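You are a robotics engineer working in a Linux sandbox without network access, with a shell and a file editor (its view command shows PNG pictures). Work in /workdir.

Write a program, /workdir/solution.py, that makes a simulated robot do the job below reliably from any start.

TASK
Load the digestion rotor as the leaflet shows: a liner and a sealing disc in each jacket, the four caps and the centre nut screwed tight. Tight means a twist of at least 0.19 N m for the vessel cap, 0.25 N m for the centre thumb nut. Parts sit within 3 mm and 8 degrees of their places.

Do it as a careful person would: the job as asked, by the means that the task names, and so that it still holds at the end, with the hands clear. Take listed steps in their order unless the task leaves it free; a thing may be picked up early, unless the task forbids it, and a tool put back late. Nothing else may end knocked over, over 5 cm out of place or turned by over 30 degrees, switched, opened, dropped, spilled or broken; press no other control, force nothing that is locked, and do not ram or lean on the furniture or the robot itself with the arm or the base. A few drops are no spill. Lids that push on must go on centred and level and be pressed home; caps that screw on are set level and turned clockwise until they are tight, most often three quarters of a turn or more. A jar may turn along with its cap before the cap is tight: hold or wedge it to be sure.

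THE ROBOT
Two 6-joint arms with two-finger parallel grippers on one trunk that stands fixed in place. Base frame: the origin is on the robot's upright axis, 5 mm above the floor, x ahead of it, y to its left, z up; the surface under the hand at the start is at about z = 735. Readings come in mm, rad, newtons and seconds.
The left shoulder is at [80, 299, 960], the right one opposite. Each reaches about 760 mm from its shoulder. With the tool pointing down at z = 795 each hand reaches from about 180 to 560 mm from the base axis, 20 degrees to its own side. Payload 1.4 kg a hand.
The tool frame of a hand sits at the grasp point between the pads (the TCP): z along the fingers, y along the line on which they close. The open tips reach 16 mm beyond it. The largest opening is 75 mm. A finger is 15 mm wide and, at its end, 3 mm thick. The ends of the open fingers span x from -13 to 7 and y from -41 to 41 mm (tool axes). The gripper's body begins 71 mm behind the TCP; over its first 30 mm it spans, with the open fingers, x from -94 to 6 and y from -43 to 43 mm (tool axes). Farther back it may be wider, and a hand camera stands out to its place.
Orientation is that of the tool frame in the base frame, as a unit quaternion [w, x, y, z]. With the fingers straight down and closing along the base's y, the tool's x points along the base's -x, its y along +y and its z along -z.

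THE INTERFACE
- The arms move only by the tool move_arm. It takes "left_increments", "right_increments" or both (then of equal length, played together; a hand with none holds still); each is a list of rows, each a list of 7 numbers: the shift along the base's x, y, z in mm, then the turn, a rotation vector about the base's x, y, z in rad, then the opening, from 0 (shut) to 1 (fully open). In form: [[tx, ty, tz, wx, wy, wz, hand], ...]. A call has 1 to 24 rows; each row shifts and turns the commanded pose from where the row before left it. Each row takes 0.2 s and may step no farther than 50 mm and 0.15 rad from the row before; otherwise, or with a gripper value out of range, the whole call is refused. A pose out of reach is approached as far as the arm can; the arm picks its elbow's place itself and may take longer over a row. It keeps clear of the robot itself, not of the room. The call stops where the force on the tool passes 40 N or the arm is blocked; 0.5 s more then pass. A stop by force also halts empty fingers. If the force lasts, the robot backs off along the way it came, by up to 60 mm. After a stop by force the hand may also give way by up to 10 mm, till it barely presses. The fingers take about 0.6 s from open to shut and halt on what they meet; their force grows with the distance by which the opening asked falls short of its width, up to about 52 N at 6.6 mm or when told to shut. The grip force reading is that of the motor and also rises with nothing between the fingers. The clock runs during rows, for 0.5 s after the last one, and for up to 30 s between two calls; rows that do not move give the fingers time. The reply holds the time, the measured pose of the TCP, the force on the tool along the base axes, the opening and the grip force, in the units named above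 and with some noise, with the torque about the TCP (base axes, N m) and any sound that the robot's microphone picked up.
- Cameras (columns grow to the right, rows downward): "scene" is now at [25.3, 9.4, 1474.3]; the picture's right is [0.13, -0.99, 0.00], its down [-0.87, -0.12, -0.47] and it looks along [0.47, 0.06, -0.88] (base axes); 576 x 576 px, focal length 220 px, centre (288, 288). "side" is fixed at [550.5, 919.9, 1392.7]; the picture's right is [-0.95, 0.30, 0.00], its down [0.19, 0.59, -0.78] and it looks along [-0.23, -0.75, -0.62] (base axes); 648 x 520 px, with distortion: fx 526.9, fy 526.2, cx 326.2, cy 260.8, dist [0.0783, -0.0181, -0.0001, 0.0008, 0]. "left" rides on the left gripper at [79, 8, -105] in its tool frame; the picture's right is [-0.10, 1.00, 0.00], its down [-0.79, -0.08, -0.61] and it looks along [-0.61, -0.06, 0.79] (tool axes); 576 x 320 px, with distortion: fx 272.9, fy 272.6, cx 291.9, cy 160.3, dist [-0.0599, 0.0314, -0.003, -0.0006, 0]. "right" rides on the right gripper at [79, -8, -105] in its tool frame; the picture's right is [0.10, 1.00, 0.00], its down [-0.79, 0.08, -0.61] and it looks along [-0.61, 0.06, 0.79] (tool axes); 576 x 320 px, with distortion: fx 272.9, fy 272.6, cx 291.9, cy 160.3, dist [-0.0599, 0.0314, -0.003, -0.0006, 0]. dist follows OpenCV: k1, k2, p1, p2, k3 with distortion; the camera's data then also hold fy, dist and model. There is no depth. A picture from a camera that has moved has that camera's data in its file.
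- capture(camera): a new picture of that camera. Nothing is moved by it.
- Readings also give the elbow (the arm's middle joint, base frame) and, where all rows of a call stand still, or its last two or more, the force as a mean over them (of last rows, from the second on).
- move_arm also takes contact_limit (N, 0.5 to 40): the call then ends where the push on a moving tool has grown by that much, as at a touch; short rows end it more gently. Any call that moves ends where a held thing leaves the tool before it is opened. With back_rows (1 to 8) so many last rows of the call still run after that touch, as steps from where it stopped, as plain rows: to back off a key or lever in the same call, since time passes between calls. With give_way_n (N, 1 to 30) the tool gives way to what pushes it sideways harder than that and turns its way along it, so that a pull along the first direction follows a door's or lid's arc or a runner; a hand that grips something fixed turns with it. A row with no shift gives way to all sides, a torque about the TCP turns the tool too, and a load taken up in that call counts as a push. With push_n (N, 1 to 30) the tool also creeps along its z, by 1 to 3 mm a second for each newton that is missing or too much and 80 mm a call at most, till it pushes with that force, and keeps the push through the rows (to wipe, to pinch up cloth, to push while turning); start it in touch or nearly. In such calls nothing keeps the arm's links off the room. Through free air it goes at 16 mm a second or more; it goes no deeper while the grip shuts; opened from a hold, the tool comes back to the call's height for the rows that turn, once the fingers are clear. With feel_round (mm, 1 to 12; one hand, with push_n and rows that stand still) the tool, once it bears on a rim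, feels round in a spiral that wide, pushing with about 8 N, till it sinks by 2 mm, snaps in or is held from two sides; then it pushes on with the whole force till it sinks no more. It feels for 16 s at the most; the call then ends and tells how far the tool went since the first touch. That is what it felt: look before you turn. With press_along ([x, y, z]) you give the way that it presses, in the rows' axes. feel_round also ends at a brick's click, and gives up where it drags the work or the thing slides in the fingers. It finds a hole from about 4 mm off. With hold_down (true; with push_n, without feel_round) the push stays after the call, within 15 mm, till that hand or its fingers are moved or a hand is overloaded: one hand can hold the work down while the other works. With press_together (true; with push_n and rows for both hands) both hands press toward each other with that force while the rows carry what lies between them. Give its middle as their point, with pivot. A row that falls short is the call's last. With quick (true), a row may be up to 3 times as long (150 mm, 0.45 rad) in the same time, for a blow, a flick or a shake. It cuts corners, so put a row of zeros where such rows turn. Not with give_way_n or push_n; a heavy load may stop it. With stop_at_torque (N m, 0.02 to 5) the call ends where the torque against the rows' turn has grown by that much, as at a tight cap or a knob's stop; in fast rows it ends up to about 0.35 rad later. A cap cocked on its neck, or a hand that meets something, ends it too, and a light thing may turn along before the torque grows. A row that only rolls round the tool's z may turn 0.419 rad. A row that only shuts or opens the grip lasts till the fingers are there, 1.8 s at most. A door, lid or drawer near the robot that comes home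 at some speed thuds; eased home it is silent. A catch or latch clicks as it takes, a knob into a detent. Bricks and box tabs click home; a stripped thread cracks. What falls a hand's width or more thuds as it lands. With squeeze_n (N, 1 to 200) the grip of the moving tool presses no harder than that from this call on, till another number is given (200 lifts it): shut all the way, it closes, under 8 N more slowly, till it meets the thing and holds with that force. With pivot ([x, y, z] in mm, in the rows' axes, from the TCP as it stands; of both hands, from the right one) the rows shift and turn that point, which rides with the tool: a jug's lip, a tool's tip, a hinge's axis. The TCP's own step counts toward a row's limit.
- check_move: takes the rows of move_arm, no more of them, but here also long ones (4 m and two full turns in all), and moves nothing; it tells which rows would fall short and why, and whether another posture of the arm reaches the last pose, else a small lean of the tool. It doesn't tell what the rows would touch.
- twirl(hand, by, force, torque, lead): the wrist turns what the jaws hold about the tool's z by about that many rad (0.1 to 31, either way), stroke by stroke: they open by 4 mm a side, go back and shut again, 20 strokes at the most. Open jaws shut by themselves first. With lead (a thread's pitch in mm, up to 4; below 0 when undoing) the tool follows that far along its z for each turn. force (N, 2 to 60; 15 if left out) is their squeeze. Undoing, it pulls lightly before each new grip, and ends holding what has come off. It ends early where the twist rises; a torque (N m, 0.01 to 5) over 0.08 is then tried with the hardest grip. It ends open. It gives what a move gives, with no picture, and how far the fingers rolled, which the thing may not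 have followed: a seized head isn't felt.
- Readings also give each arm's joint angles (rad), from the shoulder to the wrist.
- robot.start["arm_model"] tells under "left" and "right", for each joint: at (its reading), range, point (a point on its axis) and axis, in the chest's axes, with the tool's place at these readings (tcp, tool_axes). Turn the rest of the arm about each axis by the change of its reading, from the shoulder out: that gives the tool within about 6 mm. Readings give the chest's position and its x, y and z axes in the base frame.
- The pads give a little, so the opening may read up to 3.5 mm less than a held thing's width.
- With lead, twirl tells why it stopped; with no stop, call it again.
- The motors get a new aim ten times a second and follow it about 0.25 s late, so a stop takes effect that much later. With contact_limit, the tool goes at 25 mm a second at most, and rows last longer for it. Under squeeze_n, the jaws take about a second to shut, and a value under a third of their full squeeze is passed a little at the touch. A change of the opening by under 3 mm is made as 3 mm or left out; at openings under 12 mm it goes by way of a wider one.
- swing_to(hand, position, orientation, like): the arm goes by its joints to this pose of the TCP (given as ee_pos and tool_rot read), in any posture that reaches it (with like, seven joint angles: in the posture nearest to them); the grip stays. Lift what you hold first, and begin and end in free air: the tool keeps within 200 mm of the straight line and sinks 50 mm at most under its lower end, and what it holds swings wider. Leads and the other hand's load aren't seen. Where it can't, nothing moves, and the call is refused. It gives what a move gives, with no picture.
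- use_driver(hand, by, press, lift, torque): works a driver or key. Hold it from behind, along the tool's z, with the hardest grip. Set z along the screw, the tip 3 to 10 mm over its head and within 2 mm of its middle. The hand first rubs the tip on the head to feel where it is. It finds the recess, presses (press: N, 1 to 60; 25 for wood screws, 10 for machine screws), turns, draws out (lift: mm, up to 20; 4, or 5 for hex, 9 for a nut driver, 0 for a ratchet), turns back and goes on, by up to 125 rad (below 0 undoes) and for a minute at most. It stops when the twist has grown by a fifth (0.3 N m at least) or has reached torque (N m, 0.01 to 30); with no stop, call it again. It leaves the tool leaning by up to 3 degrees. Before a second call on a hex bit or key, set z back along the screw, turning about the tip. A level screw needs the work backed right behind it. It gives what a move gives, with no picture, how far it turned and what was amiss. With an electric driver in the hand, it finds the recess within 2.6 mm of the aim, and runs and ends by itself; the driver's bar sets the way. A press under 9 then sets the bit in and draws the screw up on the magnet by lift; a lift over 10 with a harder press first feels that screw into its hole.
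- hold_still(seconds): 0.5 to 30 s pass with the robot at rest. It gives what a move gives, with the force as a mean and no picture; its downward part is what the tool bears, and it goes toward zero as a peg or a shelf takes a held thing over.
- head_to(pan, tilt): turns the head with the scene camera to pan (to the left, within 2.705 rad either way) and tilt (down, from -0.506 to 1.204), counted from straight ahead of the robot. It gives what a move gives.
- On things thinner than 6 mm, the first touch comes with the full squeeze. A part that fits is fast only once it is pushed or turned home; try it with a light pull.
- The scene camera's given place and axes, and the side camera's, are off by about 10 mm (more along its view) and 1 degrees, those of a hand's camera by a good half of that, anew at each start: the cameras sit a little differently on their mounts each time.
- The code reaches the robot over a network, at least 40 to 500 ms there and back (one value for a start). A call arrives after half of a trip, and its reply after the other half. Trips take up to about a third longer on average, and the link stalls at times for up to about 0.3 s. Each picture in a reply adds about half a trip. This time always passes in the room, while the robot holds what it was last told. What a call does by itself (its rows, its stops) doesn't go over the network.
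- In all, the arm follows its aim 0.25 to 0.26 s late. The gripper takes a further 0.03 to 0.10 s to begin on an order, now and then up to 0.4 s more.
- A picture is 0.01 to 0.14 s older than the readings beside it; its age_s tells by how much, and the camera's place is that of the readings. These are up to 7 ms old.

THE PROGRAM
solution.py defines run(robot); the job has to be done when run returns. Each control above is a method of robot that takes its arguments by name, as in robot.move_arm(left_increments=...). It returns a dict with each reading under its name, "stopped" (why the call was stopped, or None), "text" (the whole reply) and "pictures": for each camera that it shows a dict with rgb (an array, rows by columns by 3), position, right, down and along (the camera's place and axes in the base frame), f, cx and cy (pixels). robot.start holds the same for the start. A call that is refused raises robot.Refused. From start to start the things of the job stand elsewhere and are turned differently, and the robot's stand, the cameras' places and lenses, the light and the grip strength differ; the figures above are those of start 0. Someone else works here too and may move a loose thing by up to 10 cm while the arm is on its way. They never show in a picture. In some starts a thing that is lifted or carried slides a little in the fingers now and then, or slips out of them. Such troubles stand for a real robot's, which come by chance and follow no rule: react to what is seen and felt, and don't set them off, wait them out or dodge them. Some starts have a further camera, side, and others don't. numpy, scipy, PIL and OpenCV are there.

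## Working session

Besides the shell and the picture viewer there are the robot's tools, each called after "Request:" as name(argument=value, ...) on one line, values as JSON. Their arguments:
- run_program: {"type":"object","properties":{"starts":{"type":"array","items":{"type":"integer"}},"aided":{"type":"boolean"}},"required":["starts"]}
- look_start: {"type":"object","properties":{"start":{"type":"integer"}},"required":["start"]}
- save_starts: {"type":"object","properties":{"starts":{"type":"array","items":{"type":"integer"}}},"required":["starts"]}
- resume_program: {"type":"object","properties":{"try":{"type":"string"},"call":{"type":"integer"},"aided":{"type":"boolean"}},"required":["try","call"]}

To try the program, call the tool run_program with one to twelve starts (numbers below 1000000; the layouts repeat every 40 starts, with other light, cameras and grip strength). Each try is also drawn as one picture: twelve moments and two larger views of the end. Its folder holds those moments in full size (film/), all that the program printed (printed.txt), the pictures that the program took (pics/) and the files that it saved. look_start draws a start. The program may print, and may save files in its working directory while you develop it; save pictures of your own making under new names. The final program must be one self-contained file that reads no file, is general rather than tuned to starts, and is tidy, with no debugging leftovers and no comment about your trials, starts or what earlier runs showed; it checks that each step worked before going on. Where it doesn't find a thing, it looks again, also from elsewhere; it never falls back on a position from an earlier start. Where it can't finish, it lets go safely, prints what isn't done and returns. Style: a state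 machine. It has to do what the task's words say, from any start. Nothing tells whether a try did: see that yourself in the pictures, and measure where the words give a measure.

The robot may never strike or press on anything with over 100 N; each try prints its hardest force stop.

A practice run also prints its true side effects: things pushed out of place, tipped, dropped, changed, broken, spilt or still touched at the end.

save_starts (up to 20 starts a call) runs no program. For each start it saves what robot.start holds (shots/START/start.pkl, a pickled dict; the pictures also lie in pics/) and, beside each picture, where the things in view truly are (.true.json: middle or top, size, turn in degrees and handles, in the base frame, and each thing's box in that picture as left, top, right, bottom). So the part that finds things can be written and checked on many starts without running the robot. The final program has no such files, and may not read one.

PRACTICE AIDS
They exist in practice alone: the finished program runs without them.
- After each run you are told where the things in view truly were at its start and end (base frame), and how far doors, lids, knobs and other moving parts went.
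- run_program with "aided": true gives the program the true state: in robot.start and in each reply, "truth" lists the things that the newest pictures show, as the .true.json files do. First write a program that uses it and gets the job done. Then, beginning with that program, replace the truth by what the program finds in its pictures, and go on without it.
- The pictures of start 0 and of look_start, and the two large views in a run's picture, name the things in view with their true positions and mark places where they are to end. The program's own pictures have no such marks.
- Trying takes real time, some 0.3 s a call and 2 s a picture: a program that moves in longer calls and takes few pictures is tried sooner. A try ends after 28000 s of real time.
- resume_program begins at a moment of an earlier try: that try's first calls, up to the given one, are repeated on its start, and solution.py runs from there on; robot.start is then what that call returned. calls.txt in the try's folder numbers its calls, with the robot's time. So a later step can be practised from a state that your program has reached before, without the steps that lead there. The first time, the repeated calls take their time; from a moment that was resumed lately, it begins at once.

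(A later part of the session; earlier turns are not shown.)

```bash
cd /workdir; cat src/50_world.py src/60_plan.py
```

```text
# ---------------------------------------------------------------- finding and tracking things

def read_angles(side, reply):
    """Joint readings, sharpened with the finer reading of the TCP's place."""
    joints, sign = reply[side + '_joint angles'], 1 if side == 'left' else -1
    q = np.array([-sign * joints[0], joints[1], joints[3], joints[4], sign * (joints[5] - PI / 2), sign * joints[6]])
    shifts = jacobian(q)[:3]
    error = reply[side + '_ee_pos'] - ARM_BASE[side] - forward(q)[0]
    return q + shifts.T @ np.linalg.solve(shifts @ shifts.T + EYE * 170.0 ** 2, error)


def workspace(step):
    """Points of the bench, in its frame, on which a part may stand."""
    spots = grid(np.arange(110, 860, step), np.arange(-860, 900, step), [0])
    return spots[np.hypot(spots[:, 0] - ARM_BASE['left'][0], abs(spots[:, 1]) - ARM_BASE['left'][1]) < 810]


def window(middle, reach, step):
    steps = np.arange(-(reach // step), reach // step + 1) * step
    return middle + grid(steps, steps, [0])


def resting_poses(kind, tumbled):
    """Ways in which a part can rest: its foot as seen from the spot under its middle, and its axes."""
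    poses = [(np.zeros(3), EYE)]
    if tumbled and kind is not SHIELD:
        if kind in (DISC, CAP, NUT):
            poses.append((up(kind.height), rx(PI)))
        for angle in np.arange(24) * PI / 12:
            poses.append((rz(angle) @ [-kind.height / 2, 0, (kind.radius + kind.body.radius) / 2], rz(angle) @ ry(PI / 2)))
    return poses


class World:
    """Where everything is, as far as the pictures have shown."""
    SOCKET_RIMS = np.vstack([np.vstack([circle(20.6, 31.6, 6), circle(23.8, 31.6, 6) @ rz(PI / 6)]) + socket
                             for socket in SOCKETS])

    def __init__(self, start):
        self.belief = belief = Belief()
        self.bench = Frame(belief, None, up(738), EYE, [0, 0, 10, 0, 0, 0])
        self.head = Frame(belief, None, np.zeros(3), EYE, np.zeros(6))
        self.tools = {side: Tool(belief, side, read_angles(side, start)) for side in SIDES}
        self.cameras = {'scene': Frame(belief, self.head, np.zeros(3), EYE, [10, 10, 16, .02, .02, .02])}
        for side, tool in self.tools.items():
            (p, R), (eye, axes) = forward(tool.q), picture_pose(start['pictures'][side])
            self.cameras[side] = Frame(belief, tool, (eye - ARM_BASE[side] - p) @ R, R.T @ axes, [7, 6, 8, .012, .012, .012])
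        self.rotor = Thing(belief, ROTOR)
        self.parts = [Thing(belief, kind) for kind in LEAFLET_ORDER for _ in range(kind.count)]
        self.mounts_known = set()
        self.clutter = None
        self.dismissed = []     # places where a close look found no part of the kind expected there

    def located(self):
        return [thing for thing in [self.rotor] + self.parts if thing.parent]

    def loose(self, kind=None):
        return [part for part in self.parts if part.parent is self.bench and kind in (None, part.kind)]

    def wanted(self, kind=None):
        return [part for part in self.parts if kind in (None, part.kind) and
                (part.parent is None or part.parent is self.bench and part.missed)]

    def view(self, name, picture):
        if name == 'scene':
            self.head.p, self.head.R = picture_pose(picture)
        return View(picture, self.cameras[name], list(self.tools.values()), self.bench.p[2])

    def observe(self, name, picture, tumbled=False):
        view = self.view(name, picture)
        if name in SIDES and name not in self.mounts_known:
            self.find_fingers(view)
        self.track(view)
        if self.rotor.missed or self.rotor.parent is None:
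            self.find_rotor(view)
        if name in SIDES and self.rotor.seen_in is view and not self.rotor.flats_known:
            self.find_socket_flats(view)
        if self.rotor.parent and self.doubt(view, self.rotor) < 12:
            for kind in (SHIELD, JACKET, CAP, DISC, LINER, NUT):
                if self.wanted(kind):
                    self.find_parts(view, kind, tumbled)
        return view

    def doubt(self, view, thing):
        """Uncertainty in mm of a thing's place across the line of sight."""
        relative, centre = thing.motions() - view.camera.motions(), thing.centre()
        shift = relative[:3] + np.cross(relative[3:].T, centre).T
        across = np.cross(shift.T, unit(centre - view.eye)).T
        return math.sqrt(np.trace(across @ self.belief.cov @ across.T))

    def fit(self, view, things, marks=(), fingers=False, reaches=(6, 4, 2.5, 2)):
        """Fit the outlines of things to a view. Returns each one's support and the covariance to adopt."""
        belief, tool = self.belief, view.camera.parent
        prior, change, cov, outlines = belief.means(), np.zeros(len(belief.cov)), belief.cov, []
        for tolerance in (40, 8) if marks else ():
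            change, _ = correct(belief, view, marks, prior, change, tolerance)
        for count, reach in enumerate(reaches):
            if count % 2 == 0:
                scene = [thing for thing in self.located() if not thing.missed or thing in things]
                outlines = [Outline.of_thing(view, thing, scene) for thing in things]
                outlines = [outline for outline in outlines if len(outline.points) >= 12]
                outlines += [Outline.of_fingers(view, tool)] if fingers else []
            for outline in outlines:
                outline.search(reach)
            for tolerance in (reach, 0.55 * reach):
                change, cov = correct(belief, view, outlines, prior, change, tolerance)
        return {outline.frame: outline.support() for outline in outlines}, cov

    def undo(self, view, means):
        self.belief.set_means(means, np.zeros(len(self.belief.cov)))
        view.eye, view.axes = view.camera.pose()

    def find_fingers(self, view):
        """Learn how the camera sits on its hand from where it shows the fingers."""
        camera, tool = view.camera, view.camera.parent
        outline = Outline.of_fingers(view, tool)
        placed, _, normals = Outline.trace(view, tool, outline.points, outline.tangents)
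        dark = ramp(view.rgb.max(2), 105, 65)
        for step, margin in ((2.5, 7), (0.7, 3)):
            shifts = step * grid(*[np.arange(-8, 9)] * 3)
            pixels = view.project(placed - (shifts @ tool.pose()[1].T)[:, None])
            inward = margin * normals * outline.darker[:, None]
            scores = (view.sample(dark, pixels + inward) - view.sample(dark, pixels - inward)).mean(1)
            camera.p = camera.p + shifts[np.argmax(scores - (norm(shifts) / 200) ** 2)]
            view.eye, view.axes = camera.pose()
        support, cov = self.fit(view, [], fingers=True, reaches=(8, 6, 4, 3, 2))
        if support[tool] > 0.6:
            self.belief.cov = cov
            self.mounts_known.add(tool.side)
        view.mask_robot()

    def rotor_scores(self, view, spots, yaws):
        """How much it looks as if the rotor, with what it carries, stood on each spot at each yaw."""
        spots = (spots + self.bench.p)[:, None]
        plate, visible = view.shows(WHITE, spots + circle(82, 15.6, 24))
        plate = plate - view.shows(WHITE, spots + circle(100, 10, 24))[0]
        marks = [(NAVY, self.SOCKET_RIMS)]
        for kind in (JACKET, CAP):
            cores = [part.p + circle(10, z, 4) for part in self.parts if part.parent is self.rotor and part.kind is kind
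                     for z in (0.4 * kind.height, 0.8 * kind.height)]
            marks += [(kind.body.colour, np.vstack(cores))] if cores else []
        scores = [plate + sum(view.shows(colour, spots + points @ rz(yaw).T)[0] for colour, points in marks) / len(marks)
                  for yaw in yaws]
        return np.array(scores).T / 2 * ramp(visible, 0.1, 0.4)[:, None]

    def best_rotor_pose(self, view, spots, yaws):
        scores = self.rotor_scores(view, spots, yaws)
        spot, yaw = np.unravel_index(scores.argmax(), scores.shape)
        return scores.max(), spots[spot], yaws[yaw]

    def rough_mark(self, view, thing):
        """Where its colours put a thing on the bench whose place is too unsure for its edges to be found."""
        doubt, scale = self.doubt(view, thing), view.mm_per_pixel(thing.centre())
        if thing.parent is not self.bench or doubt < 1.5 * scale:
            return None
        spots = window(thing.p, min(3.5 * doubt + 4, 80), max(1.5, doubt / 6))
        if thing is self.rotor:
            score, spot, _ = self.best_rotor_pose(view, spots, [bearing(thing.R[:, 0])])
        else:
            scores = view.match(thing.kind, spots + self.bench.p, thing.R[:, 2])
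            scores = scores - 0.01 * (norm(spots - thing.p) / doubt) ** 2
            score, spot = scores.max(), spots[scores.argmax()]
        if score < 0.35:
            return None
        middle = up((thing.kind.body.bottom + thing.kind.body.top) / 2)
        mark = Outline(view, thing, np.array([middle, middle]), None, None, None)
        mark.found, mark.normals = view.project(self.bench.p + spot + thing.R @ middle), np.eye(2)
        mark.trust = np.full(2, 0.1)
        return mark

    def track(self, view):
        """Confirm and sharpen the places of the things in view; those that are not there count as missed."""
        tool = view.camera.parent
        things = []
        for thing in self.located():
            offset = thing.centre() - view.eye
            if thing.parent is tool:
                thing.loosen([.7, .15, .7, .006, .02, .006], GRIP_POINT)
            elif thing.parent is self.bench:
                thing.loosen([.1, .1, 0, 0, 0, .002])
            if (tool is self.head or norm(offset) < 450) and offset @ view.axes[:, 2] > 0.45 * norm(offset):
                things.append(thing)
        marks = [mark for mark in (self.rough_mark(view, thing) for thing in things) if mark]
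        fingers = tool is not self.head and tool.gap > 30 and all(part.parent is not tool for part in self.parts)
        means = self.belief.means()
        while True:
            support, cov = self.fit(view, things, [mark for mark in marks if mark.frame in things], fingers)
            things = [thing for thing in things if thing in support]
            for thing in things:
                thing.support, thing.missed = support[thing], support[thing] < 0.42
            if not any(thing.missed for thing in things):
                break
            things = [thing for thing in things if not thing.missed]
            self.undo(view, means)
        self.belief.cov = cov
        for thing in things:
            thing.seen_in = view

    def try_poses(self, view, thing, parent, poses, sigma, needed, pivot=None):
        """Fit a thing from each of several poses and keep the best, if its outline has the needed support."""
        belief = self.belief
        former, means, cov, best = thing.parent, belief.means(), belief.cov, (needed, None, None)
        for p, R in poses:
            belief.cov = cov.copy()
            thing.put(parent, p, R, sigma, pivot)
            support, fitted = self.fit(view, [thing])
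            if support.get(thing, 0) > best[0]:
                best = support[thing], belief.means(), fitted
            self.undo(view, means)
        if best[1] is None:
            thing.parent, belief.cov = former, cov
            return False
        self.undo(view, best[1])
        belief.cov, thing.support, thing.seen_in, thing.missed = best[2], best[0], view, False
        return True

    def find_rotor(self, view):
        rotor = self.rotor
        yaw = bearing(rotor.R[:, 0]) if rotor.parent else 0.0
        spots = window(rotor.p, 150, 7) if rotor.parent else workspace(8)
        spots = spots[np.argsort(-self.rotor_scores(view, spots, [yaw])[:, 0])[:40]]
        _, spot, yaw = self.best_rotor_pose(view, spots, yaw + np.arange(-18, 18) * PI / 36)
        score, spot, yaw = self.best_rotor_pose(view, window(spot, 8, 2), yaw + np.arange(-3, 4) * PI / 120)
        if rotor.parent:
            turned = wrap(yaw - bearing(rotor.R[:, 0]), PI / 2)
            yaws = bearing(rotor.R[:, 0]) + turned + np.array([0, -PI / 2 * np.sign(turned)])
        else:
            yaws = [yaw, yaw + PI / 2]
        if score > 0.25:
            self.try_poses(view, rotor, self.bench, [(spot, rz(yaw)) for yaw in yaws], [30, 30, 0, 0, 0, .2], 0.5)

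    def find_socket_flats(self, view):
        """The sockets' places repeat with each quarter turn of the rotor, their flats do not."""
        rotor, scores = self.rotor, []
        for _ in range(2):
            rotor.R = rotor.R @ rz(PI / 2)
            outline = Outline.of_thing(view, rotor, self.located())
            rims = (outline.colours == NAVY).any(1)
            outline.search(3)
            scores.append(np.sum((outline.trust * np.exp(-0.5 * (outline.misses() / 0.7) ** 2))[rims]) / (rims.sum() + 30))
        if scores[0] > scores[1]:
            rotor.R = rotor.R @ rz(PI / 2)
        rotor.flats_known = abs(scores[0] - scores[1]) > 0.12

    def find_parts(self, view, kind, tumbled):
        """Search the view for parts of a kind that are not yet found or no longer where they were."""
        spots = workspace(3 if view.camera.parent is self.head else 2.5)
        middles = spots + self.bench.p + up((kind.body.bottom + kind.body.top) / 2 if not tumbled else 15)
        near = (view.mm_per_pixel(middles) < 1.6) | (view.camera.parent is self.head)
        spots, middles = spots[near], middles[near]
        spots = spots[view.shows(kind.body.colour, middles[:, None] + circle(0.5 * kind.body.radius, 0, 3))[0] > 0.3]
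        for other in self.located():
            if other.parent is self.bench and not other.missed:
                spots = spots[norm(spots[:, :2] - other.centre()[:2]) > other.kind.radius + kind.radius - 6]
        if view.camera.parent is self.head:
            for place in [place for dismissed, place in self.dismissed if dismissed is kind]:
                spots = spots[norm(spots[:, :2] - place[:2]) > 20]
        spots = spots[::len(spots) // 6000 + 1]
        poses = resting_poses(kind, tumbled)
        scores = np.array([view.match(kind, self.bench.p + spots + foot, R[:, 2]) for foot, R in poses]).T
        scores[:, 1:] -= 0.05
        for _ in range(kind.count + 3):
            if not self.wanted(kind) or not scores.size or scores.max() < 0.3:
                return
            spot = spots[scores.max(1).argmax()]
            here = np.flatnonzero(norm(spots - spot) < kind.radius + 18)
            local = scores[here]
            ranked = [0] + [k for k in np.argsort(-local.max(0))[:4] if k and local[:, k].max() > local.max() - 0.1]
            guesses = [(spots[here[local[:, k].argmax()]] + poses[k][0], poses[k][1]) for k in ranked]
            part = min(self.wanted(kind), key=lambda part: apart(part.p, spot) if part.parent else 130)
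            if self.try_poses(view, part, self.bench, guesses, [20, 20, .2, .003, .003, .3], 1.15 - min(0.6, local.max())):
                part.flats_known = False
            scores[here] = 0

    def find_flats(self, view, jacket):
        """Find how a jacket's six-sided foot is turned about its axis."""
        R, scores, angles = jacket.R, [], np.arange(20) * PI / 60
        for angle in angles:
            jacket.R = R @ rz(angle)
            outline = Outline.of_thing(view, jacket, self.located())
            foot = outline.points[:, 2] < 19
            if foot.sum() < 10:
                jacket.R = R
                return
            outline.search(2)
            scores.append(np.mean((outline.trust * np.exp(-0.5 * (outline.misses() / 0.7) ** 2))[foot]))
        jacket.R = R @ rz(angles[np.argmax(np.roll(scores, 1) + 2 * np.array(scores) + np.roll(scores, -1))])
        jacket.flats_known = True


# ---------------------------------------------------------------- keeping clear

class Clutter:
    """Whatever else stands on the bench, as far as a view from the head shows it."""
    STEP, CORNER, SHAPE = 8.0, np.array([60.0, -960.0, 0.0]), (120, 240, 44)

    def __init__(self, world, view):
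        self.bench = world.bench
        smooth = cv2.GaussianBlur(view.rgb, (0, 0), 1.0) + 6
        light, warmth = smooth[..., 1], np.log(smooth[..., 0] / smooth[..., 2])
        known = view.hidden.copy()
        for thing in world.located():
            p, R = thing.pose()
            rims = [circle(solid.radius + 10, z, 12) + solid.at for solid in thing.kind.solids
                    for z in (solid.bottom - 4, solid.top + 4)]
            view.paint(known, np.vstack(rims) @ R.T + p)
        other = ((light < 78) | (light > 172) | (abs(warmth + 0.19) > 0.17)) & (known < 0.5)
        floor = (light > 150) & (warmth < 0.04)
        heights = np.arange(self.SHAPE[2]) * self.STEP
        cells = self.CORNER + self.bench.p + self.STEP * grid(*map(np.arange, self.SHAPE[:2]), [0])
        standing = np.flatnonzero(view.sample(other.astype(np.float32), view.project(cells)) > 0.5)
        pixels = view.project(cells[standing, None] + heights[:, None] * up(1))
        filled = np.where(heights < 100, view.sample(other.astype(np.float32), pixels, 1.0),
                          view.sample((other & ~floor).astype(np.float32), pixels, 1.0)) > 0.5
        solid = np.zeros((len(cells), len(heights)), bool)
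        solid[standing] = (np.cumsum(~filled, 1) <= heights / 60) & filled
        solid = ndimage.binary_opening(solid.reshape(self.SHAPE), np.ones((2, 2, 1)))
        self.field = self.STEP * (ndimage.distance_transform_edt(~solid) - ndimage.distance_transform_edt(solid))

    def distances(self, points):
        cells = np.clip(np.rint((points - self.bench.p - self.CORNER) / self.STEP), 0, np.array(self.SHAPE) - 1)
        return self.field[tuple(cells.astype(int).T)]


class Obstacles:
    """The things as upright columns, with the bench, the robot's chest plate and the clutter."""

    def __init__(self, world, without=()):
        self.bench_z, self.clutter = world.bench.p[2], world.clutter
        columns = [(0, 0, 60, 1500)]
        for thing in world.located():
            if thing in without or isinstance(thing.parent, Tool):
                continue
            (p, R), kind = thing.pose(), thing.kind
            if kind in (ROTOR, SHIELD):
                columns += [(*(p + R @ solid.at)[:2], solid.radius, p[2] + solid.top) for solid in kind.solids]
            else:
                shares = (0.5,) if abs(R[2, 2]) > 0.98 else (0.2, 0.5, 0.8)
                top = thing.centre()[2] + abs(R[2, 2]) * kind.height / 2 + norm(R[:2, 2]) * kind.radius
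                columns += [(*(p + R[:, 2] * kind.height * share)[:2], kind.radius, top) for share in shares]
        self.columns = np.array(columns, float)

    def clearance(self, points):
        """Distance from the nearest of the points to the nearest thing, up to 60 mm."""
        low, high = points.min(0), points.max(0)
        x, y, radius, top = self.columns.T
        near = (np.hypot(x - np.clip(x, low[0], high[0]), y - np.clip(y, low[1], high[1])) < radius + 60) & (top + 60 > low[2])
        least = 60.0
        if low[0] < CHEST_PLATE[1][0] + 60:
            least = min(least, np.maximum(CHEST_PLATE[0] - points, points - CHEST_PLATE[1]).max(1).min())
        if near.any():
            points = points[points[:, 2] < top[near].max() + 60]
            beside = np.hypot(points[:, :1] - x[near], points[:, 1:2] - y[near]) - radius[near]
            above = points[:, 2:] - top[near]
            least = min(least, np.where((beside > 0) & (above > 0), np.hypot(beside, above), np.maximum(beside, above)).min())
        return float(least)

    def room(self, points):
        """Distances to the things, the bench and the clutter."""
        return np.array([self.clearance(points), points[:, 2].min() - self.bench_z,
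                         self.clutter.distances(points).min() if self.clutter else 60.0])


def carried_points(part):
    """Points on a held part, in the tool frame."""
    rims = [circle(solid.radius, z, 24 if solid.radius > 40 else 10) for solid in part.kind.solids
            for z in np.linspace(solid.bottom, solid.top, 2 + int((solid.top - solid.bottom) / 15))]
    rims += [circle(radius, 0, 16) for radius in np.arange(12, part.kind.radius - 15, 16)]
    return np.vstack(rims) @ part.R.T + part.p


def between(a, b, shift, turn):
    """Joint angles from a to b, without a, in steps that move the TCP no more than this."""
    poses = [forward(q) for q in np.linspace(a, b, 7)]
    pace = max(max(norm(p1 - p0) / shift, norm(rotv(R1 @ R0.T)) / turn) for (p0, R0), (p1, R1) in zip(poses, poses[1:]))
    count = max(1, math.ceil(max(6 * pace, abs(b - a).max() / (2 * turn))))
    return list(np.linspace(a, b, count + 1)[1:])


def route(tool, goal, shape, obstacles):
    """Corners, in joint angles, of a way to the goal that keeps the hand and its load clear."""
    start, margin = tool.q, np.array([30.0, 30.0, 20.0])

    def place(q):
        p, R = tool.pose_at(q)
        return shape @ R.T + p

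    def raised(q, height):
        p, R = tool.pose_at(q)
        rise = max(0.0, obstacles.bench_z + height - p[2])
        straight = tool.solve(p + up(rise), R)
        if joint_margin(straight) > 0.05 and abs(straight - q).max() < 0.8:
            return straight
        return q - np.eye(6)[1] * rise / max(300.0, apart(p, ARM_BASE[tool.side]))

    ends = [(place(q), obstacles.room(place(q))) for q in (start, goal)]

    def shortfall(corners, enough):
        worst = 0.0
        for a, b in zip([start] + corners, corners):
            for q in between(a, b, 14, 0.12):
                points = place(q)
                needed = np.min([margin] + [room - 3 + 0.15 * norm(points[0] - end[0]) for end, room in ends], 0)
                worst = max(worst, ((needed - obstacles.room(points)) * [1, 1, 0.4]).max())
                if worst >= enough:
                    return worst
        return worst

    ways = [[goal]] + [[raised(start, height), raised(goal, height), goal] for height in range(110, 400, 35)]
    chance = np.random.default_rng(0)
    for height in np.tile([180, 240, 300], 8):
        a, b = raised(start, height), raised(goal, height)
        detour = (a + b) / 2 + [0, -0.2, 0.2, 0, 0, 0] + chance.normal(0, 0.2, 6)
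        ways.append([a, np.clip(detour, JOINT_LOW + 0.1, JOINT_HIGH - 0.1), b, goal])
    best, least = None, math.inf
    for corners in ways:
        lacking = shortfall(corners, least)
        if lacking < least:
            best, least = corners, lacking
        if least < 3:
            break
    return best


# ---------------------------------------------------------------- choosing grasps

YAW_STEP = PI / 24
YAWS = np.arange(48) * YAW_STEP
TILTS = np.arange(0.0, 1.15, 0.1)
LOOK_RISE = 50.0

Plan = namedtuple('Plan', 'cost part side tilt yaw seat spot')


def pick_gap(kind):
    return kind.width + 20


def release_gap(kind):
    return kind.width + 9


def posture_cost(tool, p, R, shape, obstacles, rise):
    """How awkward it is to come straight down by the rise to this pose; infinite if it cannot be done."""
    q = tool.solve(p, R)
    if joint_margin(q) < 0.03:
        return math.inf
    higher = tool.solve(p + up(rise), R)
    margin = min(joint_margin(q), joint_margin(higher))
    if margin < 0.03:
        return math.inf
    points = shape @ R.T + p
    things, bench, clutter = obstacles.room(points)
    least = min(things, points[2 * len(FINGER):, 2].min() - obstacles.bench_z + 4)
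    if least < 2.5 or bench < 0:
        return math.inf
    return (max(0, 16 - least) / 5) ** 2 + min(12, (max(0, 16 - clutter) / 8) ** 2) + \
        (max(0, 0.25 - margin) / 0.12) ** 2 + 0.5 * q[4] ** 4 + 0.15 * q[5] ** 2


def posture_costs(world, point, gap, obstacles, rise):
    """The cost of holding an upright part at a point, by hand, tilt and yaw."""
    costs, shape = np.full((2, len(TILTS), len(YAWS)), math.inf), hand_points(gap)
    for s, t, y in np.ndindex(costs.shape):
        offset = point - ARM_BASE[SIDES[s]]
        if norm(offset[:2]) < 490 + 290 * TILTS[t] and abs(wrap(YAWS[y] - bearing(offset))) < 2.4:
            R = tool_axes(YAWS[y], TILTS[t])
            costs[s, t, y] = posture_cost(world.tools[SIDES[s]], point - R @ GRIP_POINT, R, shape, obstacles, rise)
    return costs + 2 * (TILTS[:, None] - 0.45) ** 2


def best_pair(taking, putting, turn=None):
    """Cheapest hand, tilt and yaw to take a part by; turn is what it must be turned by, up to sixths of a turn."""
    if turn is None:
        later = putting.min(2, keepdims=True)
    else:
        first, sixth = math.floor(turn / YAW_STEP), len(YAWS) // 6
        putting = np.maximum(putting, np.roll(putting, -1, 2))
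        later = np.min([np.roll(putting, -first - sixth * k, 2) for k in range(6)], 0)
    total = taking + later
    s, t, y = np.unravel_index(total.argmin(), total.shape)
    return total.min(), SIDES[s], TILTS[t], YAWS[y]


def free_spots(world, part, count):
    """A few places of the bench, well apart and best first, where the part may be set down."""
    spots = grid(np.arange(250, 560, 15), np.arange(-480, 481, 15), [world.bench.p[2]])
    x, y, radius, _ = Obstacles(world, [part]).columns.T
    space = np.minimum((np.hypot(spots[:, :1] - x, spots[:, 1:2] - y) - radius).min(1), world.clutter.distances(spots))
    space = space - part.kind.radius
    merit = np.where(space > 25, np.minimum(space, 70) - 0.1 * np.hypot(spots[:, 0] - 350, spots[:, 1]), -math.inf)
    chosen = []
    while len(chosen) < count and merit.max() > -math.inf:
        chosen.append(spots[merit.argmax()])
        merit[norm(spots - chosen[-1]) < 90] = -math.inf
    return chosen


def longest_run(flags):
    """First index and length of the longest run of true flags round a circle."""
    best, length = (0, 0), 0
    for index, flag in enumerate(np.tile(flags, 2)):
        length = length + 1 if flag else 0
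        if length > best[1]:
            best = (index - length + 1, length)
    return best


def viewing_angles(world, side, target, skew=0.0, tilt=0.3):
    """Joint angles at which a hand's camera looks at a point, past the fingertips, from a safe distance."""
    tool, camera, obstacles = world.tools[side], world.cameras[side], Obstacles(world)
    sight, shape = np.array([-0.36, 0.0, 0.93]), hand_points(FULL_GAP)
    for distance in (260, 300, 350, 410):
        for share in (1, 0.5, 0):
            for more in (0, 0.2, -0.2, 0.4, -0.4):
                R = tool_axes(bearing(target - ARM_BASE[side]) + share * skew, tilt + more)
                p = target - R @ (distance * sight + camera.p)
                q = tool.solve(p, R)
                if joint_margin(q) > 0.08 and (obstacles.room(shape @ R.T + p) > [45, 100, 30]).all():
                    return q
    return None
```

```bash
cd /workdir; cat src/70_arm.py src/80_job.py
```

```text
# ---------------------------------------------------------------- moving

class Stopped(Exception):
    """A move ended early."""


class Arm:
    """Moves one arm along joint angles, aiming ahead of each joint by what its friction holds back."""

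    def __init__(self, robot, world, side):
        self.robot, self.world, self.side, self.tool = robot, world, side, world.tools[side]
        self.given_mount = world.cameras[side].mean()
        self.rest = np.array([0.9 if side == 'left' else -0.9, -0.1, 1.6, 1.3, 0.0, 0.0])
        self.command, self.aim, self.heading = self.tool.q, self.tool.q, np.zeros(6)
        self.friction = np.array([5, 14, 8, 9, 10, 7]) * 1e-3
        self.command_doubt = np.full(6, 0.004 ** 2)
        self.gap = FULL_GAP
        self.reply = robot.start

    def held(self):
        return next((part for part in self.world.parts if part.parent is self.tool), None)

    def read(self, q):
        self.tool.move(q, np.tanh((self.command - q) / 0.002))

    def send(self, commands, gaps=None, **options):
        gaps = gaps or [self.gap] * len(commands)
        for first in range(0, len(commands), 24):
            rows, (p, R) = [], forward(self.command)
            for command, gap in zip(commands[first:first + 24], gaps[first:]):
                p1, R1 = forward(command)
                rows.append([float(value) for value in (*(p1 - p), *rotv(R1 @ R.T), gap / FULL_GAP)])
                p, R = p1, R1
            self.reply = self.robot.move_arm(**{self.side + '_increments': rows}, **options)
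            q, stopped = read_angles(self.side, self.reply), self.reply['stopped']
            self.command, self.gap = q if stopped else command, gap
            self.tool.gap = self.reply[self.side + '_finger_gap']
            self.read(q)
            if stopped:
                self.aim, self.heading, self.command_doubt = q, np.zeros(6), np.full(6, 0.015 ** 2)
                raise Stopped(stopped)

    def follow(self, path, free=True, gaps=None, **options):
        """Go through the joint angles, a row each. In free air, learn from where the joints come to rest."""
        commands, last, turned_at = [], self.tool.q, self.tool.q
        for q in path:
            moved = abs(q - last) > 0.001
            heading = np.where(moved, np.sign(q - last), self.heading)
            turned_at = np.where(heading != self.heading, last, turned_at)
            self.heading, last = heading, np.where(moved, q, last)
            commands.append(q + self.friction * heading)
        speed = abs(np.diff([self.tool.q] + list(path), axis=0)[-2:]).max(0)
        self.aim = path[-1]
        self.send(commands, gaps, **options)
        if free:
            driven = abs(self.aim - turned_at) > 0.001
            error = np.clip(self.aim - self.tool.q, -0.03, 0.03) * driven
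            noise = 0.0012 ** 2 + (0.06 * speed) ** 2
            self.command_doubt = self.command_doubt + 0.0008 ** 2
            total = self.command_doubt + noise
            self.friction = np.clip(self.friction + 0.0006 ** 2 / total * error * self.heading, 0.001, 0.03)
            self.command = self.command - self.command_doubt / total * error
            self.command_doubt = np.where(driven, self.command_doubt * noise / total, self.command_doubt)

    def travel(self, goal):
        """Go to joint angles through free air."""
        held = self.held()
        shape = hand_points(max(self.gap, self.tool.gap))[::2]
        shape = np.vstack([shape, carried_points(held)]) if held else shape
        corners = route(self.tool, goal, shape, Obstacles(self.world))
        path = [self.tool.q]
        for corner in corners:
            path += between(path[-1], corner, 34, 0.11)
        path[-1:] = [(path[-2] + 2 * goal) / 3, goal]
        self.follow(self.spaced(path[1:]))

    def spaced(self, path, shift=36.0, turn=0.115):
        """The path with further rows wherever a step is too long."""
        rows = []
        for a, b in zip([self.command - self.friction * self.heading] + path, path):
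            rows += between(a, b, shift, turn)
        return rows

    def line(self, p, R, step, start=None):
        """Joint angles along a straight line from the present aim."""
        p0, R0 = start or self.tool.pose_at(self.aim)
        turn = rotv(R @ R0.T)
        count = max(1, math.ceil(max(norm(p - p0) / step, norm(turn) * 150 / step)))
        path = [self.tool.solve(p0 + (p - p0) * share, rotm(turn * share) @ R0) for share in np.arange(1, count + 1) / count]
        return [q for q in path if joint_margin(q) > 0]

    def glide(self, *legs, free=True):
        """Go along straight lines; each leg is a place, its axes and the length of a row."""
        path, start = [], None
        for p, R, step in legs:
            path, start = path + self.line(p, R, step, start), (p, R)
        if path:
            self.follow(self.spaced(path), free)

    def rise(self, height, step=12.0):
        p, R = self.tool.pose_at(self.tool.q)
        self.aim = self.tool.q
        self.glide((p + up(min(height, 10)), R, 5), (p + up(height), R, step))

    def settle(self, p, R, point, tolerance):
        """Correct until a point of the tool frame is where this pose would put it."""
        for _ in range(3):
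            at, axes = self.tool.pose()
            if norm((at + axes @ point - p - R @ point) * [1, 1, 0.6]) < tolerance:
                return
            goal = self.tool.solve(p, R)
            if joint_margin(goal) <= 0:
                return
            ahead = goal - self.tool.q - self.tool.errors[2] * self.tool.play
            self.follow(self.spaced([goal - self.tool.errors[2] * np.where(abs(ahead) > 0.001, np.sign(ahead), self.tool.play)]))

    def grip(self, gap):
        self.send([self.command], [gap])
        self.command_doubt = self.command_doubt + 0.002 ** 2

    def park(self):
        if abs(self.tool.q - self.rest).max() > 0.1:
            self.travel(self.rest)

    def look(self, tumbled=False):
        picture = self.robot.capture(camera=self.side)['pictures'][self.side]
        eye, axes = picture_pose(picture)
        R = axes @ self.given_mount[1].T
        q = inverse(eye - R @ self.given_mount[0] - ARM_BASE[self.side], R)
        if q is not None and abs(q - self.tool.q).max() < 0.05:
            self.read(q)
        return self.world.observe(self.side, picture, tumbled)


# ---------------------------------------------------------------- the job

# A place for one part: the thing that takes it, and the foot of the seated part in that thing's frame.
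Seat = namedtuple('Seat', 'kind base foot')
Thread = namedtuple('Thread', 'pitch length torque')
THREADS = {CAP.name: Thread(2.5, 7.5, 0.19), NUT.name: Thread(1.25, 7.6, 0.25)}


class Job:
    """The state machine: each state is a method that returns the next state."""

    def __init__(self, robot):
        self.robot, self.world = robot, World(robot.start)
        self.arms = {side: Arm(robot, self.world, side) for side in SIDES}
        self.arm = self.arms['left']
        self.plan = None
        self.tight = set()
        self.attempts = 0

    def run(self):
        state = self.survey
        while state:
            try:
                state = state()
            except Stopped as stop:
                print('A move ended early:', stop)
                state = self.recover

    # ---- helpers

    def use(self, side):
        if side != self.arm.side:
            self.arm.park()
        self.arm = self.arms[side]
        return self.arm

    def overview(self, tumbled=False):
        for arm in self.arms.values():
            arm.park()
        return self.world.observe('scene', self.robot.capture(camera='scene')['pictures']['scene'], tumbled)

    def look_at(self, side, target, skew=0.0, tilt=0.3, tumbled=False):
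        q = viewing_angles(self.world, side, target, skew, tilt)
        if q is None:
            return None
        arm = self.use(side)
        arm.gap = FULL_GAP
        arm.travel(q)
        return arm.look(tumbled)

    def seated(self, kind, base=None):
        return [part for part in self.world.parts
                if part.kind is kind and isinstance(part.parent, Thing) and base in (None, part.parent)]

    def open_seats(self, kind):
        rotor = self.world.rotor
        if kind is JACKET:
            return [Seat(kind, rotor, socket + up(kind.seat)) for socket in SOCKETS
                    if all(apart(socket, jacket.p) > 20 for jacket in self.seated(JACKET))]
        bases, floor = ([rotor], 0) if kind.count == 1 else (self.seated(JACKET), JACKET.seat)
        return [Seat(kind, base, up(kind.seat - floor)) for base in bases if not self.seated(kind, base)]

    def stack(self, seat):
        """The things that a part is put onto, which the fingers may come close to."""
        if seat.base is self.world.rotor:
            return [] if seat.kind is JACKET else [self.world.rotor]
        return [seat.base] + [part for part in self.world.parts if part.parent is seat.base]

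    @staticmethod
    def place_of(seat):
        p, R = seat.base.pose()
        return p + R @ seat.foot

    def make_plan(self, parts, seats):
        """The cheapest way to bring one of the parts to one of the seats, if need be by way of the bench."""
        world, kind = self.world, parts[0].kind
        taking = [posture_costs(world, part.pose()[0] + up(kind.grip), pick_gap(kind), Obstacles(world, [part]), LOOK_RISE)
                  for part in parts]
        putting = [posture_costs(world, self.place_of(seat) + up(kind.grip), release_gap(kind),
                                 Obstacles(world, self.stack(seat)), kind.entry - kind.seat + 25) for seat in seats]
        plans = []
        for part, take in zip(parts, taking):
            turn = bearing(world.rotor.R[:, 0]) - bearing(part.R[:, 0]) if part.flats_known else None
            for seat, put in zip(seats, putting):
                cost, side, tilt, yaw = best_pair(take, put, turn)
                plans.append(Plan(cost + 0.5 * (side != self.arm.side), part, side, tilt, yaw, seat, None))
        if min(plan.cost for plan in plans) > 7:
            part, take = min(zip(parts, taking), key=lambda pair: pair[1].min())
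            for spot in free_spots(world, part, 5):
                relay = posture_costs(world, spot + up(kind.grip), pick_gap(kind), Obstacles(world, [part]), LOOK_RISE)
                cost, side, tilt, yaw = best_pair(take, relay)
                onward = min(40, *[best_pair(relay, put)[0] for put in putting])
                plans.append(Plan(cost + onward + 4, part, side, tilt, yaw, None, spot))
        return min(plans, key=lambda plan: plan.cost)

    def holding_pose(self, foot, yaw):
        """The pose of the tool, at this yaw, that holds its part upright with the foot there."""
        part = self.arm.held()
        R = tool_axes(0, self.plan.tilt)
        swing = np.cross(R @ part.R[:, 2], up(1))
        R = rz(yaw) @ rotm(unit(swing) * lean(R @ part.R)) @ R
        return foot - R @ part.p, R

    def matching_yaw(self, yaw):
        """The nearest yaw of the tool at which a held jacket's flats match the sockets'."""
        part = self.arm.held()
        if part.kind is not JACKET or not self.plan.seat:
            return yaw
        flats = self.holding_pose(np.zeros(3), yaw)[1] @ part.R[:, 0]
        return yaw + wrap(bearing(self.world.rotor.R[:, 0]) - bearing(flats), PI / 3)

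    def best_holding_yaw(self, foot, obstacles, rise):
        shape = hand_points(release_gap(self.arm.held().kind))
        yaws = {round(wrap(self.matching_yaw(yaw)), 4) for yaw in YAWS}
        cost, yaw = min((posture_cost(self.arm.tool, *self.holding_pose(foot, yaw), shape, obstacles, rise), yaw)
                        for yaw in yaws)
        return yaw if cost < math.inf else None

    def foot_height(self):
        return self.arm.held().pose()[0][2]

    def touched_rotor(self, jacket=None):
        self.world.rotor.loosen([.5, .5, 0, 0, 0, .01])
        if jacket is not self.world.rotor:
            jacket.loosen([.7, .7, 0, 0, 0, .03])

    # ---- states

    def survey(self):
        """Find everything from above, then learn each arm's errors by looking at the rotor."""
        world = self.world
        for side in SIDES:
            world.find_fingers(world.view(side, self.robot.start['pictures'][side]))
        view = self.overview()
        world.clutter = Clutter(world, view)
        for side in ('right', 'left'):
            for skew, tilt in ((0, 0.3), (0.7, 0.5), (-0.7, 0.5)):
                self.look_at(side, world.rotor.pose()[0] + up(30), skew, tilt)
        return self.choose

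    def choose(self):
        """Take the leaflet's next step."""
        world = self.world
        for kind in LEAFLET_ORDER:
            loose = [part for part in self.seated(kind) if kind.name in THREADS and part not in self.tight]
            if loose:
                self.plan = self.plan._replace(part=loose[0])
                return self.screw
            seats = self.open_seats(kind)
            if seats:
                parts = [part for part in world.loose(kind) if not part.missed and part.upright()]
                if not parts:
                    self.plan = Plan(0, world.wanted(kind)[0], None, 0, 0, None, None) if world.wanted(kind) else None
                    return self.search if self.plan else self.finish
                self.plan = self.make_plan(parts, seats)
                return self.approach if self.plan.cost < math.inf else self.finish
        return self.finish

    def search(self):
        part = self.plan.part
        self.overview(True)
        return self.choose if [p for p in self.world.loose(part.kind) if not p.missed] else self.finish

    def approach(self):
        """Bring the open hand over the part and look at it closely."""
        plan, part = self.plan, self.plan.part
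        arm = self.use(plan.side)
        expected, R = part.pose()[0], tool_axes(plan.yaw, plan.tilt)
        arm.gap = pick_gap(part.kind)
        arm.travel(arm.tool.solve(expected + up(part.kind.grip + LOOK_RISE) - R @ GRIP_POINT, R))
        part.loosen([2, 2, 0, 0, 0, 0])
        view = arm.look()
        if part.seen_in is not view:
            part.missed = True
        if part.missed or apart(part.pose()[0], expected) > 12:
            return self.choose
        if part.kind is JACKET and not part.flats_known:
            self.world.find_flats(view, part)
            self.plan = self.make_plan([part], self.open_seats(JACKET))
            if self.plan[2:5] != plan[2:5]:
                return self.approach if self.plan.cost < math.inf else self.choose
        return self.grasp

    def grasp(self):
        arm, part, kind = self.arm, self.plan.part, self.plan.part.kind
        R = tool_axes(self.plan.yaw, self.plan.tilt)
        offset = up(kind.grip) - R @ GRIP_POINT
        expected = part.pose()[0]
        arm.glide((expected + offset + up(24), R, 12), (expected + offset, R, 5))
        part.loosen([1, 1, 0, 0, 0, 0.03])
        view = arm.look()
        if part.seen_in is not view or apart(part.pose()[0], expected) > 8:
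            arm.rise(LOOK_RISE)
            return self.choose
        arm.settle(part.pose()[0] + offset, R, GRIP_POINT, 1.3)
        arm.grip(0)
        if abs(arm.tool.gap - kind.width) > 4:
            arm.grip(pick_gap(kind))
            arm.rise(LOOK_RISE)
            return self.choose
        p, axes = part.pose_in(arm.tool)
        p[1] -= (p + axes[:, 2] * kind.grip)[1]
        part.put(arm.tool, p, axes, [1, .4, 1, .02, .03, .02], GRIP_POINT)
        arm.rise(40)
        return self.carry if self.plan.seat else self.set_down

    def set_down(self):
        """Stand the held part on a free spot, to take it again in a better way."""
        arm, part = self.arm, self.arm.held()
        spots = ([] if self.plan.spot is None else [self.plan.spot]) + free_spots(self.world, part, 12)
        self.plan = self.plan._replace(seat=None)
        for spot in spots:
            yaw = self.best_holding_yaw(spot, Obstacles(self.world), LOOK_RISE)
            if yaw is not None:
                break
        else:
            return self.finish
        arm.travel(arm.tool.solve(*self.holding_pose(spot + up(35), yaw)))
        arm.look()
        spot = np.r_[spot[:2], self.world.bench.p[2]]
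        arm.glide((*self.holding_pose(spot + up(10), yaw), 10), (*self.holding_pose(spot + up(-2), yaw), 4), free=False)
        p, R = part.pose_in(self.world.bench)
        arm.grip(pick_gap(part.kind))
        part.put(self.world.bench, p * [1, 1, 0], rz(bearing(R[:, 0])), [3, 3, .2, .003, .003, .1])
        arm.rise(LOOK_RISE)
        return self.choose

    def carry(self):
        arm, seat, kind = self.arm, self.plan.seat, self.plan.part.kind
        rise = kind.entry - kind.seat + 25
        yaw = self.best_holding_yaw(self.place_of(seat), Obstacles(self.world, self.stack(seat)), rise)
        if yaw is None:
            return self.set_down
        self.plan = self.plan._replace(yaw=yaw)
        arm.travel(arm.tool.solve(*self.holding_pose(self.place_of(seat) + up(rise), yaw)))
        self.attempts = 0
        return self.align

    def over_seat(self, height):
        return self.holding_pose(self.place_of(self.plan.seat) + up(height), self.matching_yaw(self.plan.yaw))

    def align(self):
        """Look at the held part and its seat together, and bring the one just over the other."""
        arm, part = self.arm, self.plan.part
        entry = part.kind.entry - part.kind.seat
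        for _ in range(3):
            before = self.over_seat(entry + 5)[0]
            arm.look()
            p, R = self.over_seat(entry + 5)
            arm.glide((p, R, 4))
            arm.settle(p, R, part.p, 0.8)
            if _ and norm(p - before) < 1.5:
                break
        return self.insert

    def insert(self):
        arm, part, seat = self.arm, self.plan.part, self.plan.seat
        kind, floor = part.kind, self.place_of(seat)[2]
        entry = kind.entry - kind.seat
        arm.glide((*self.over_seat(max(-3, entry - 10)), 3), free=False)
        if entry > 8 and self.foot_height() < floor + entry - 4.5:
            arm.glide((*self.over_seat(-2), 6), free=False)
        self.touched_rotor(seat.base)
        if self.foot_height() < floor + min(0.6 * entry, 7):
            return self.release
        self.attempts += 1
        arm.rise(floor + entry + 10 - self.foot_height(), 5)
        return self.align if self.attempts < 4 else self.finish

    def release(self):
        arm, part, seat = self.arm, self.plan.part, self.plan.seat
        R = part.pose_in(seat.base)[1]
        arm.grip(release_gap(part.kind))
        play = 1.0 if part.kind is JACKET else 0.4
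        part.put(seat.base, seat.foot, rz(bearing(R[:, 0])), [play, play, 1.0, .005, .005, .04])
        arm.rise(45)
        arm.look()
        return self.choose

    def screw(self):
        """Turn a cap or the nut clockwise, stroke by stroke, until it is tight."""
        world, part, kind = self.world, self.plan.part, self.plan.part.kind
        thread, seat = THREADS[kind.name], Seat(kind, part.parent, None)
        lowest = np.r_[part.pose()[0][:2], world.bench.p[2] + kind.seat - thread.length + kind.grip]
        costs = posture_costs(world, lowest, release_gap(kind), Obstacles(world, self.stack(seat) + [part]), 35)
        choices = []
        for s, t in np.ndindex(costs.shape[:2]):
            first, count = longest_run(costs[s, t] < 7)
            if count > 2:
                mean = np.roll(costs[s, t], -first)[:count].mean()
                choices.append((60 / (count - 1) + 0.4 * mean + 0.5 * (SIDES[s] != self.arm.side), s, t, first, count))
        _, s, t, first, count = min(choices)
        arm, tilt, low, high = self.use(SIDES[s]), TILTS[t], first * YAW_STEP, (first + count - 1) * YAW_STEP
        full, turned = 2 * PI * thread.length / thread.pitch, 0.0

        def pose(yaw, rise=0.0):
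            R = tool_axes(yaw, tilt)
            return part.pose()[0] + up(kind.grip - 1 + rise) - R @ GRIP_POINT, R

        def arc(start, end, step, rise=0.0):
            yaws = np.linspace(start, end, math.ceil(abs(end - start) / step) + 1)[1:]
            return [arm.tool.solve(*pose(yaw, rise)) for yaw in yaws]

        arm.gap = release_gap(kind)
        arm.travel(arm.tool.solve(*pose((low + high) / 2, 28)))
        arm.look()
        yaw = (low + high) / 2
        arm.glide((*pose(yaw), 6))
        while turned < full + 8:
            arm.follow(arc(yaw, high, 0.3), quick=True)
            arm.grip(0)
            late = turned + high - low > full - 1.5
            try:
                arm.follow(arc(high, low, 0.07 if late else 0.22, -1.5), free=False, quick=not late, stop_at_torque=0.3)
            except Stopped:
                print('stop', turned + wrap(high - tool_yaw(arm.tool.pose()[1]) - 2) + 2, full)
                self.tight.add(part)
            yaw = high - (wrap(high - tool_yaw(arm.tool.pose()[1]) - 2) + 2)
            part.p = part.p - up((min(full, turned + high - yaw) - min(full, turned)) * thread.pitch / (2 * PI))
            turned += high - yaw
            arm.grip(release_gap(kind))
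            if part in self.tight:
                break
        arm.rise(45)
        world.rotor.loosen([3, 3, 0, 0, 0, .05])
        self.touched_rotor(part.parent)
        part.loosen([0, 0, 1.5, 0, 0, 0])
        arm.look()
        return self.choose if part in self.tight else self.finish

    def recover(self):
        arm, part = self.arm, self.arm.held()
        if part and arm.tool.gap < 10:
            p = part.pose_in(self.world.bench)[0]
            part.put(self.world.bench, p * [1, 1, 0], EYE, [30, 30, 0, 0, 0, 0])
            part.missed = True
            return self.search
        return self.finish

    def finish(self):
        for arm in self.arms.values():
            arm.park()
        print('seated', [len(self.seated(kind)) for kind in LEAFLET_ORDER], 'tight', len(self.tight))


def run(robot):
    Job(robot).run()
```

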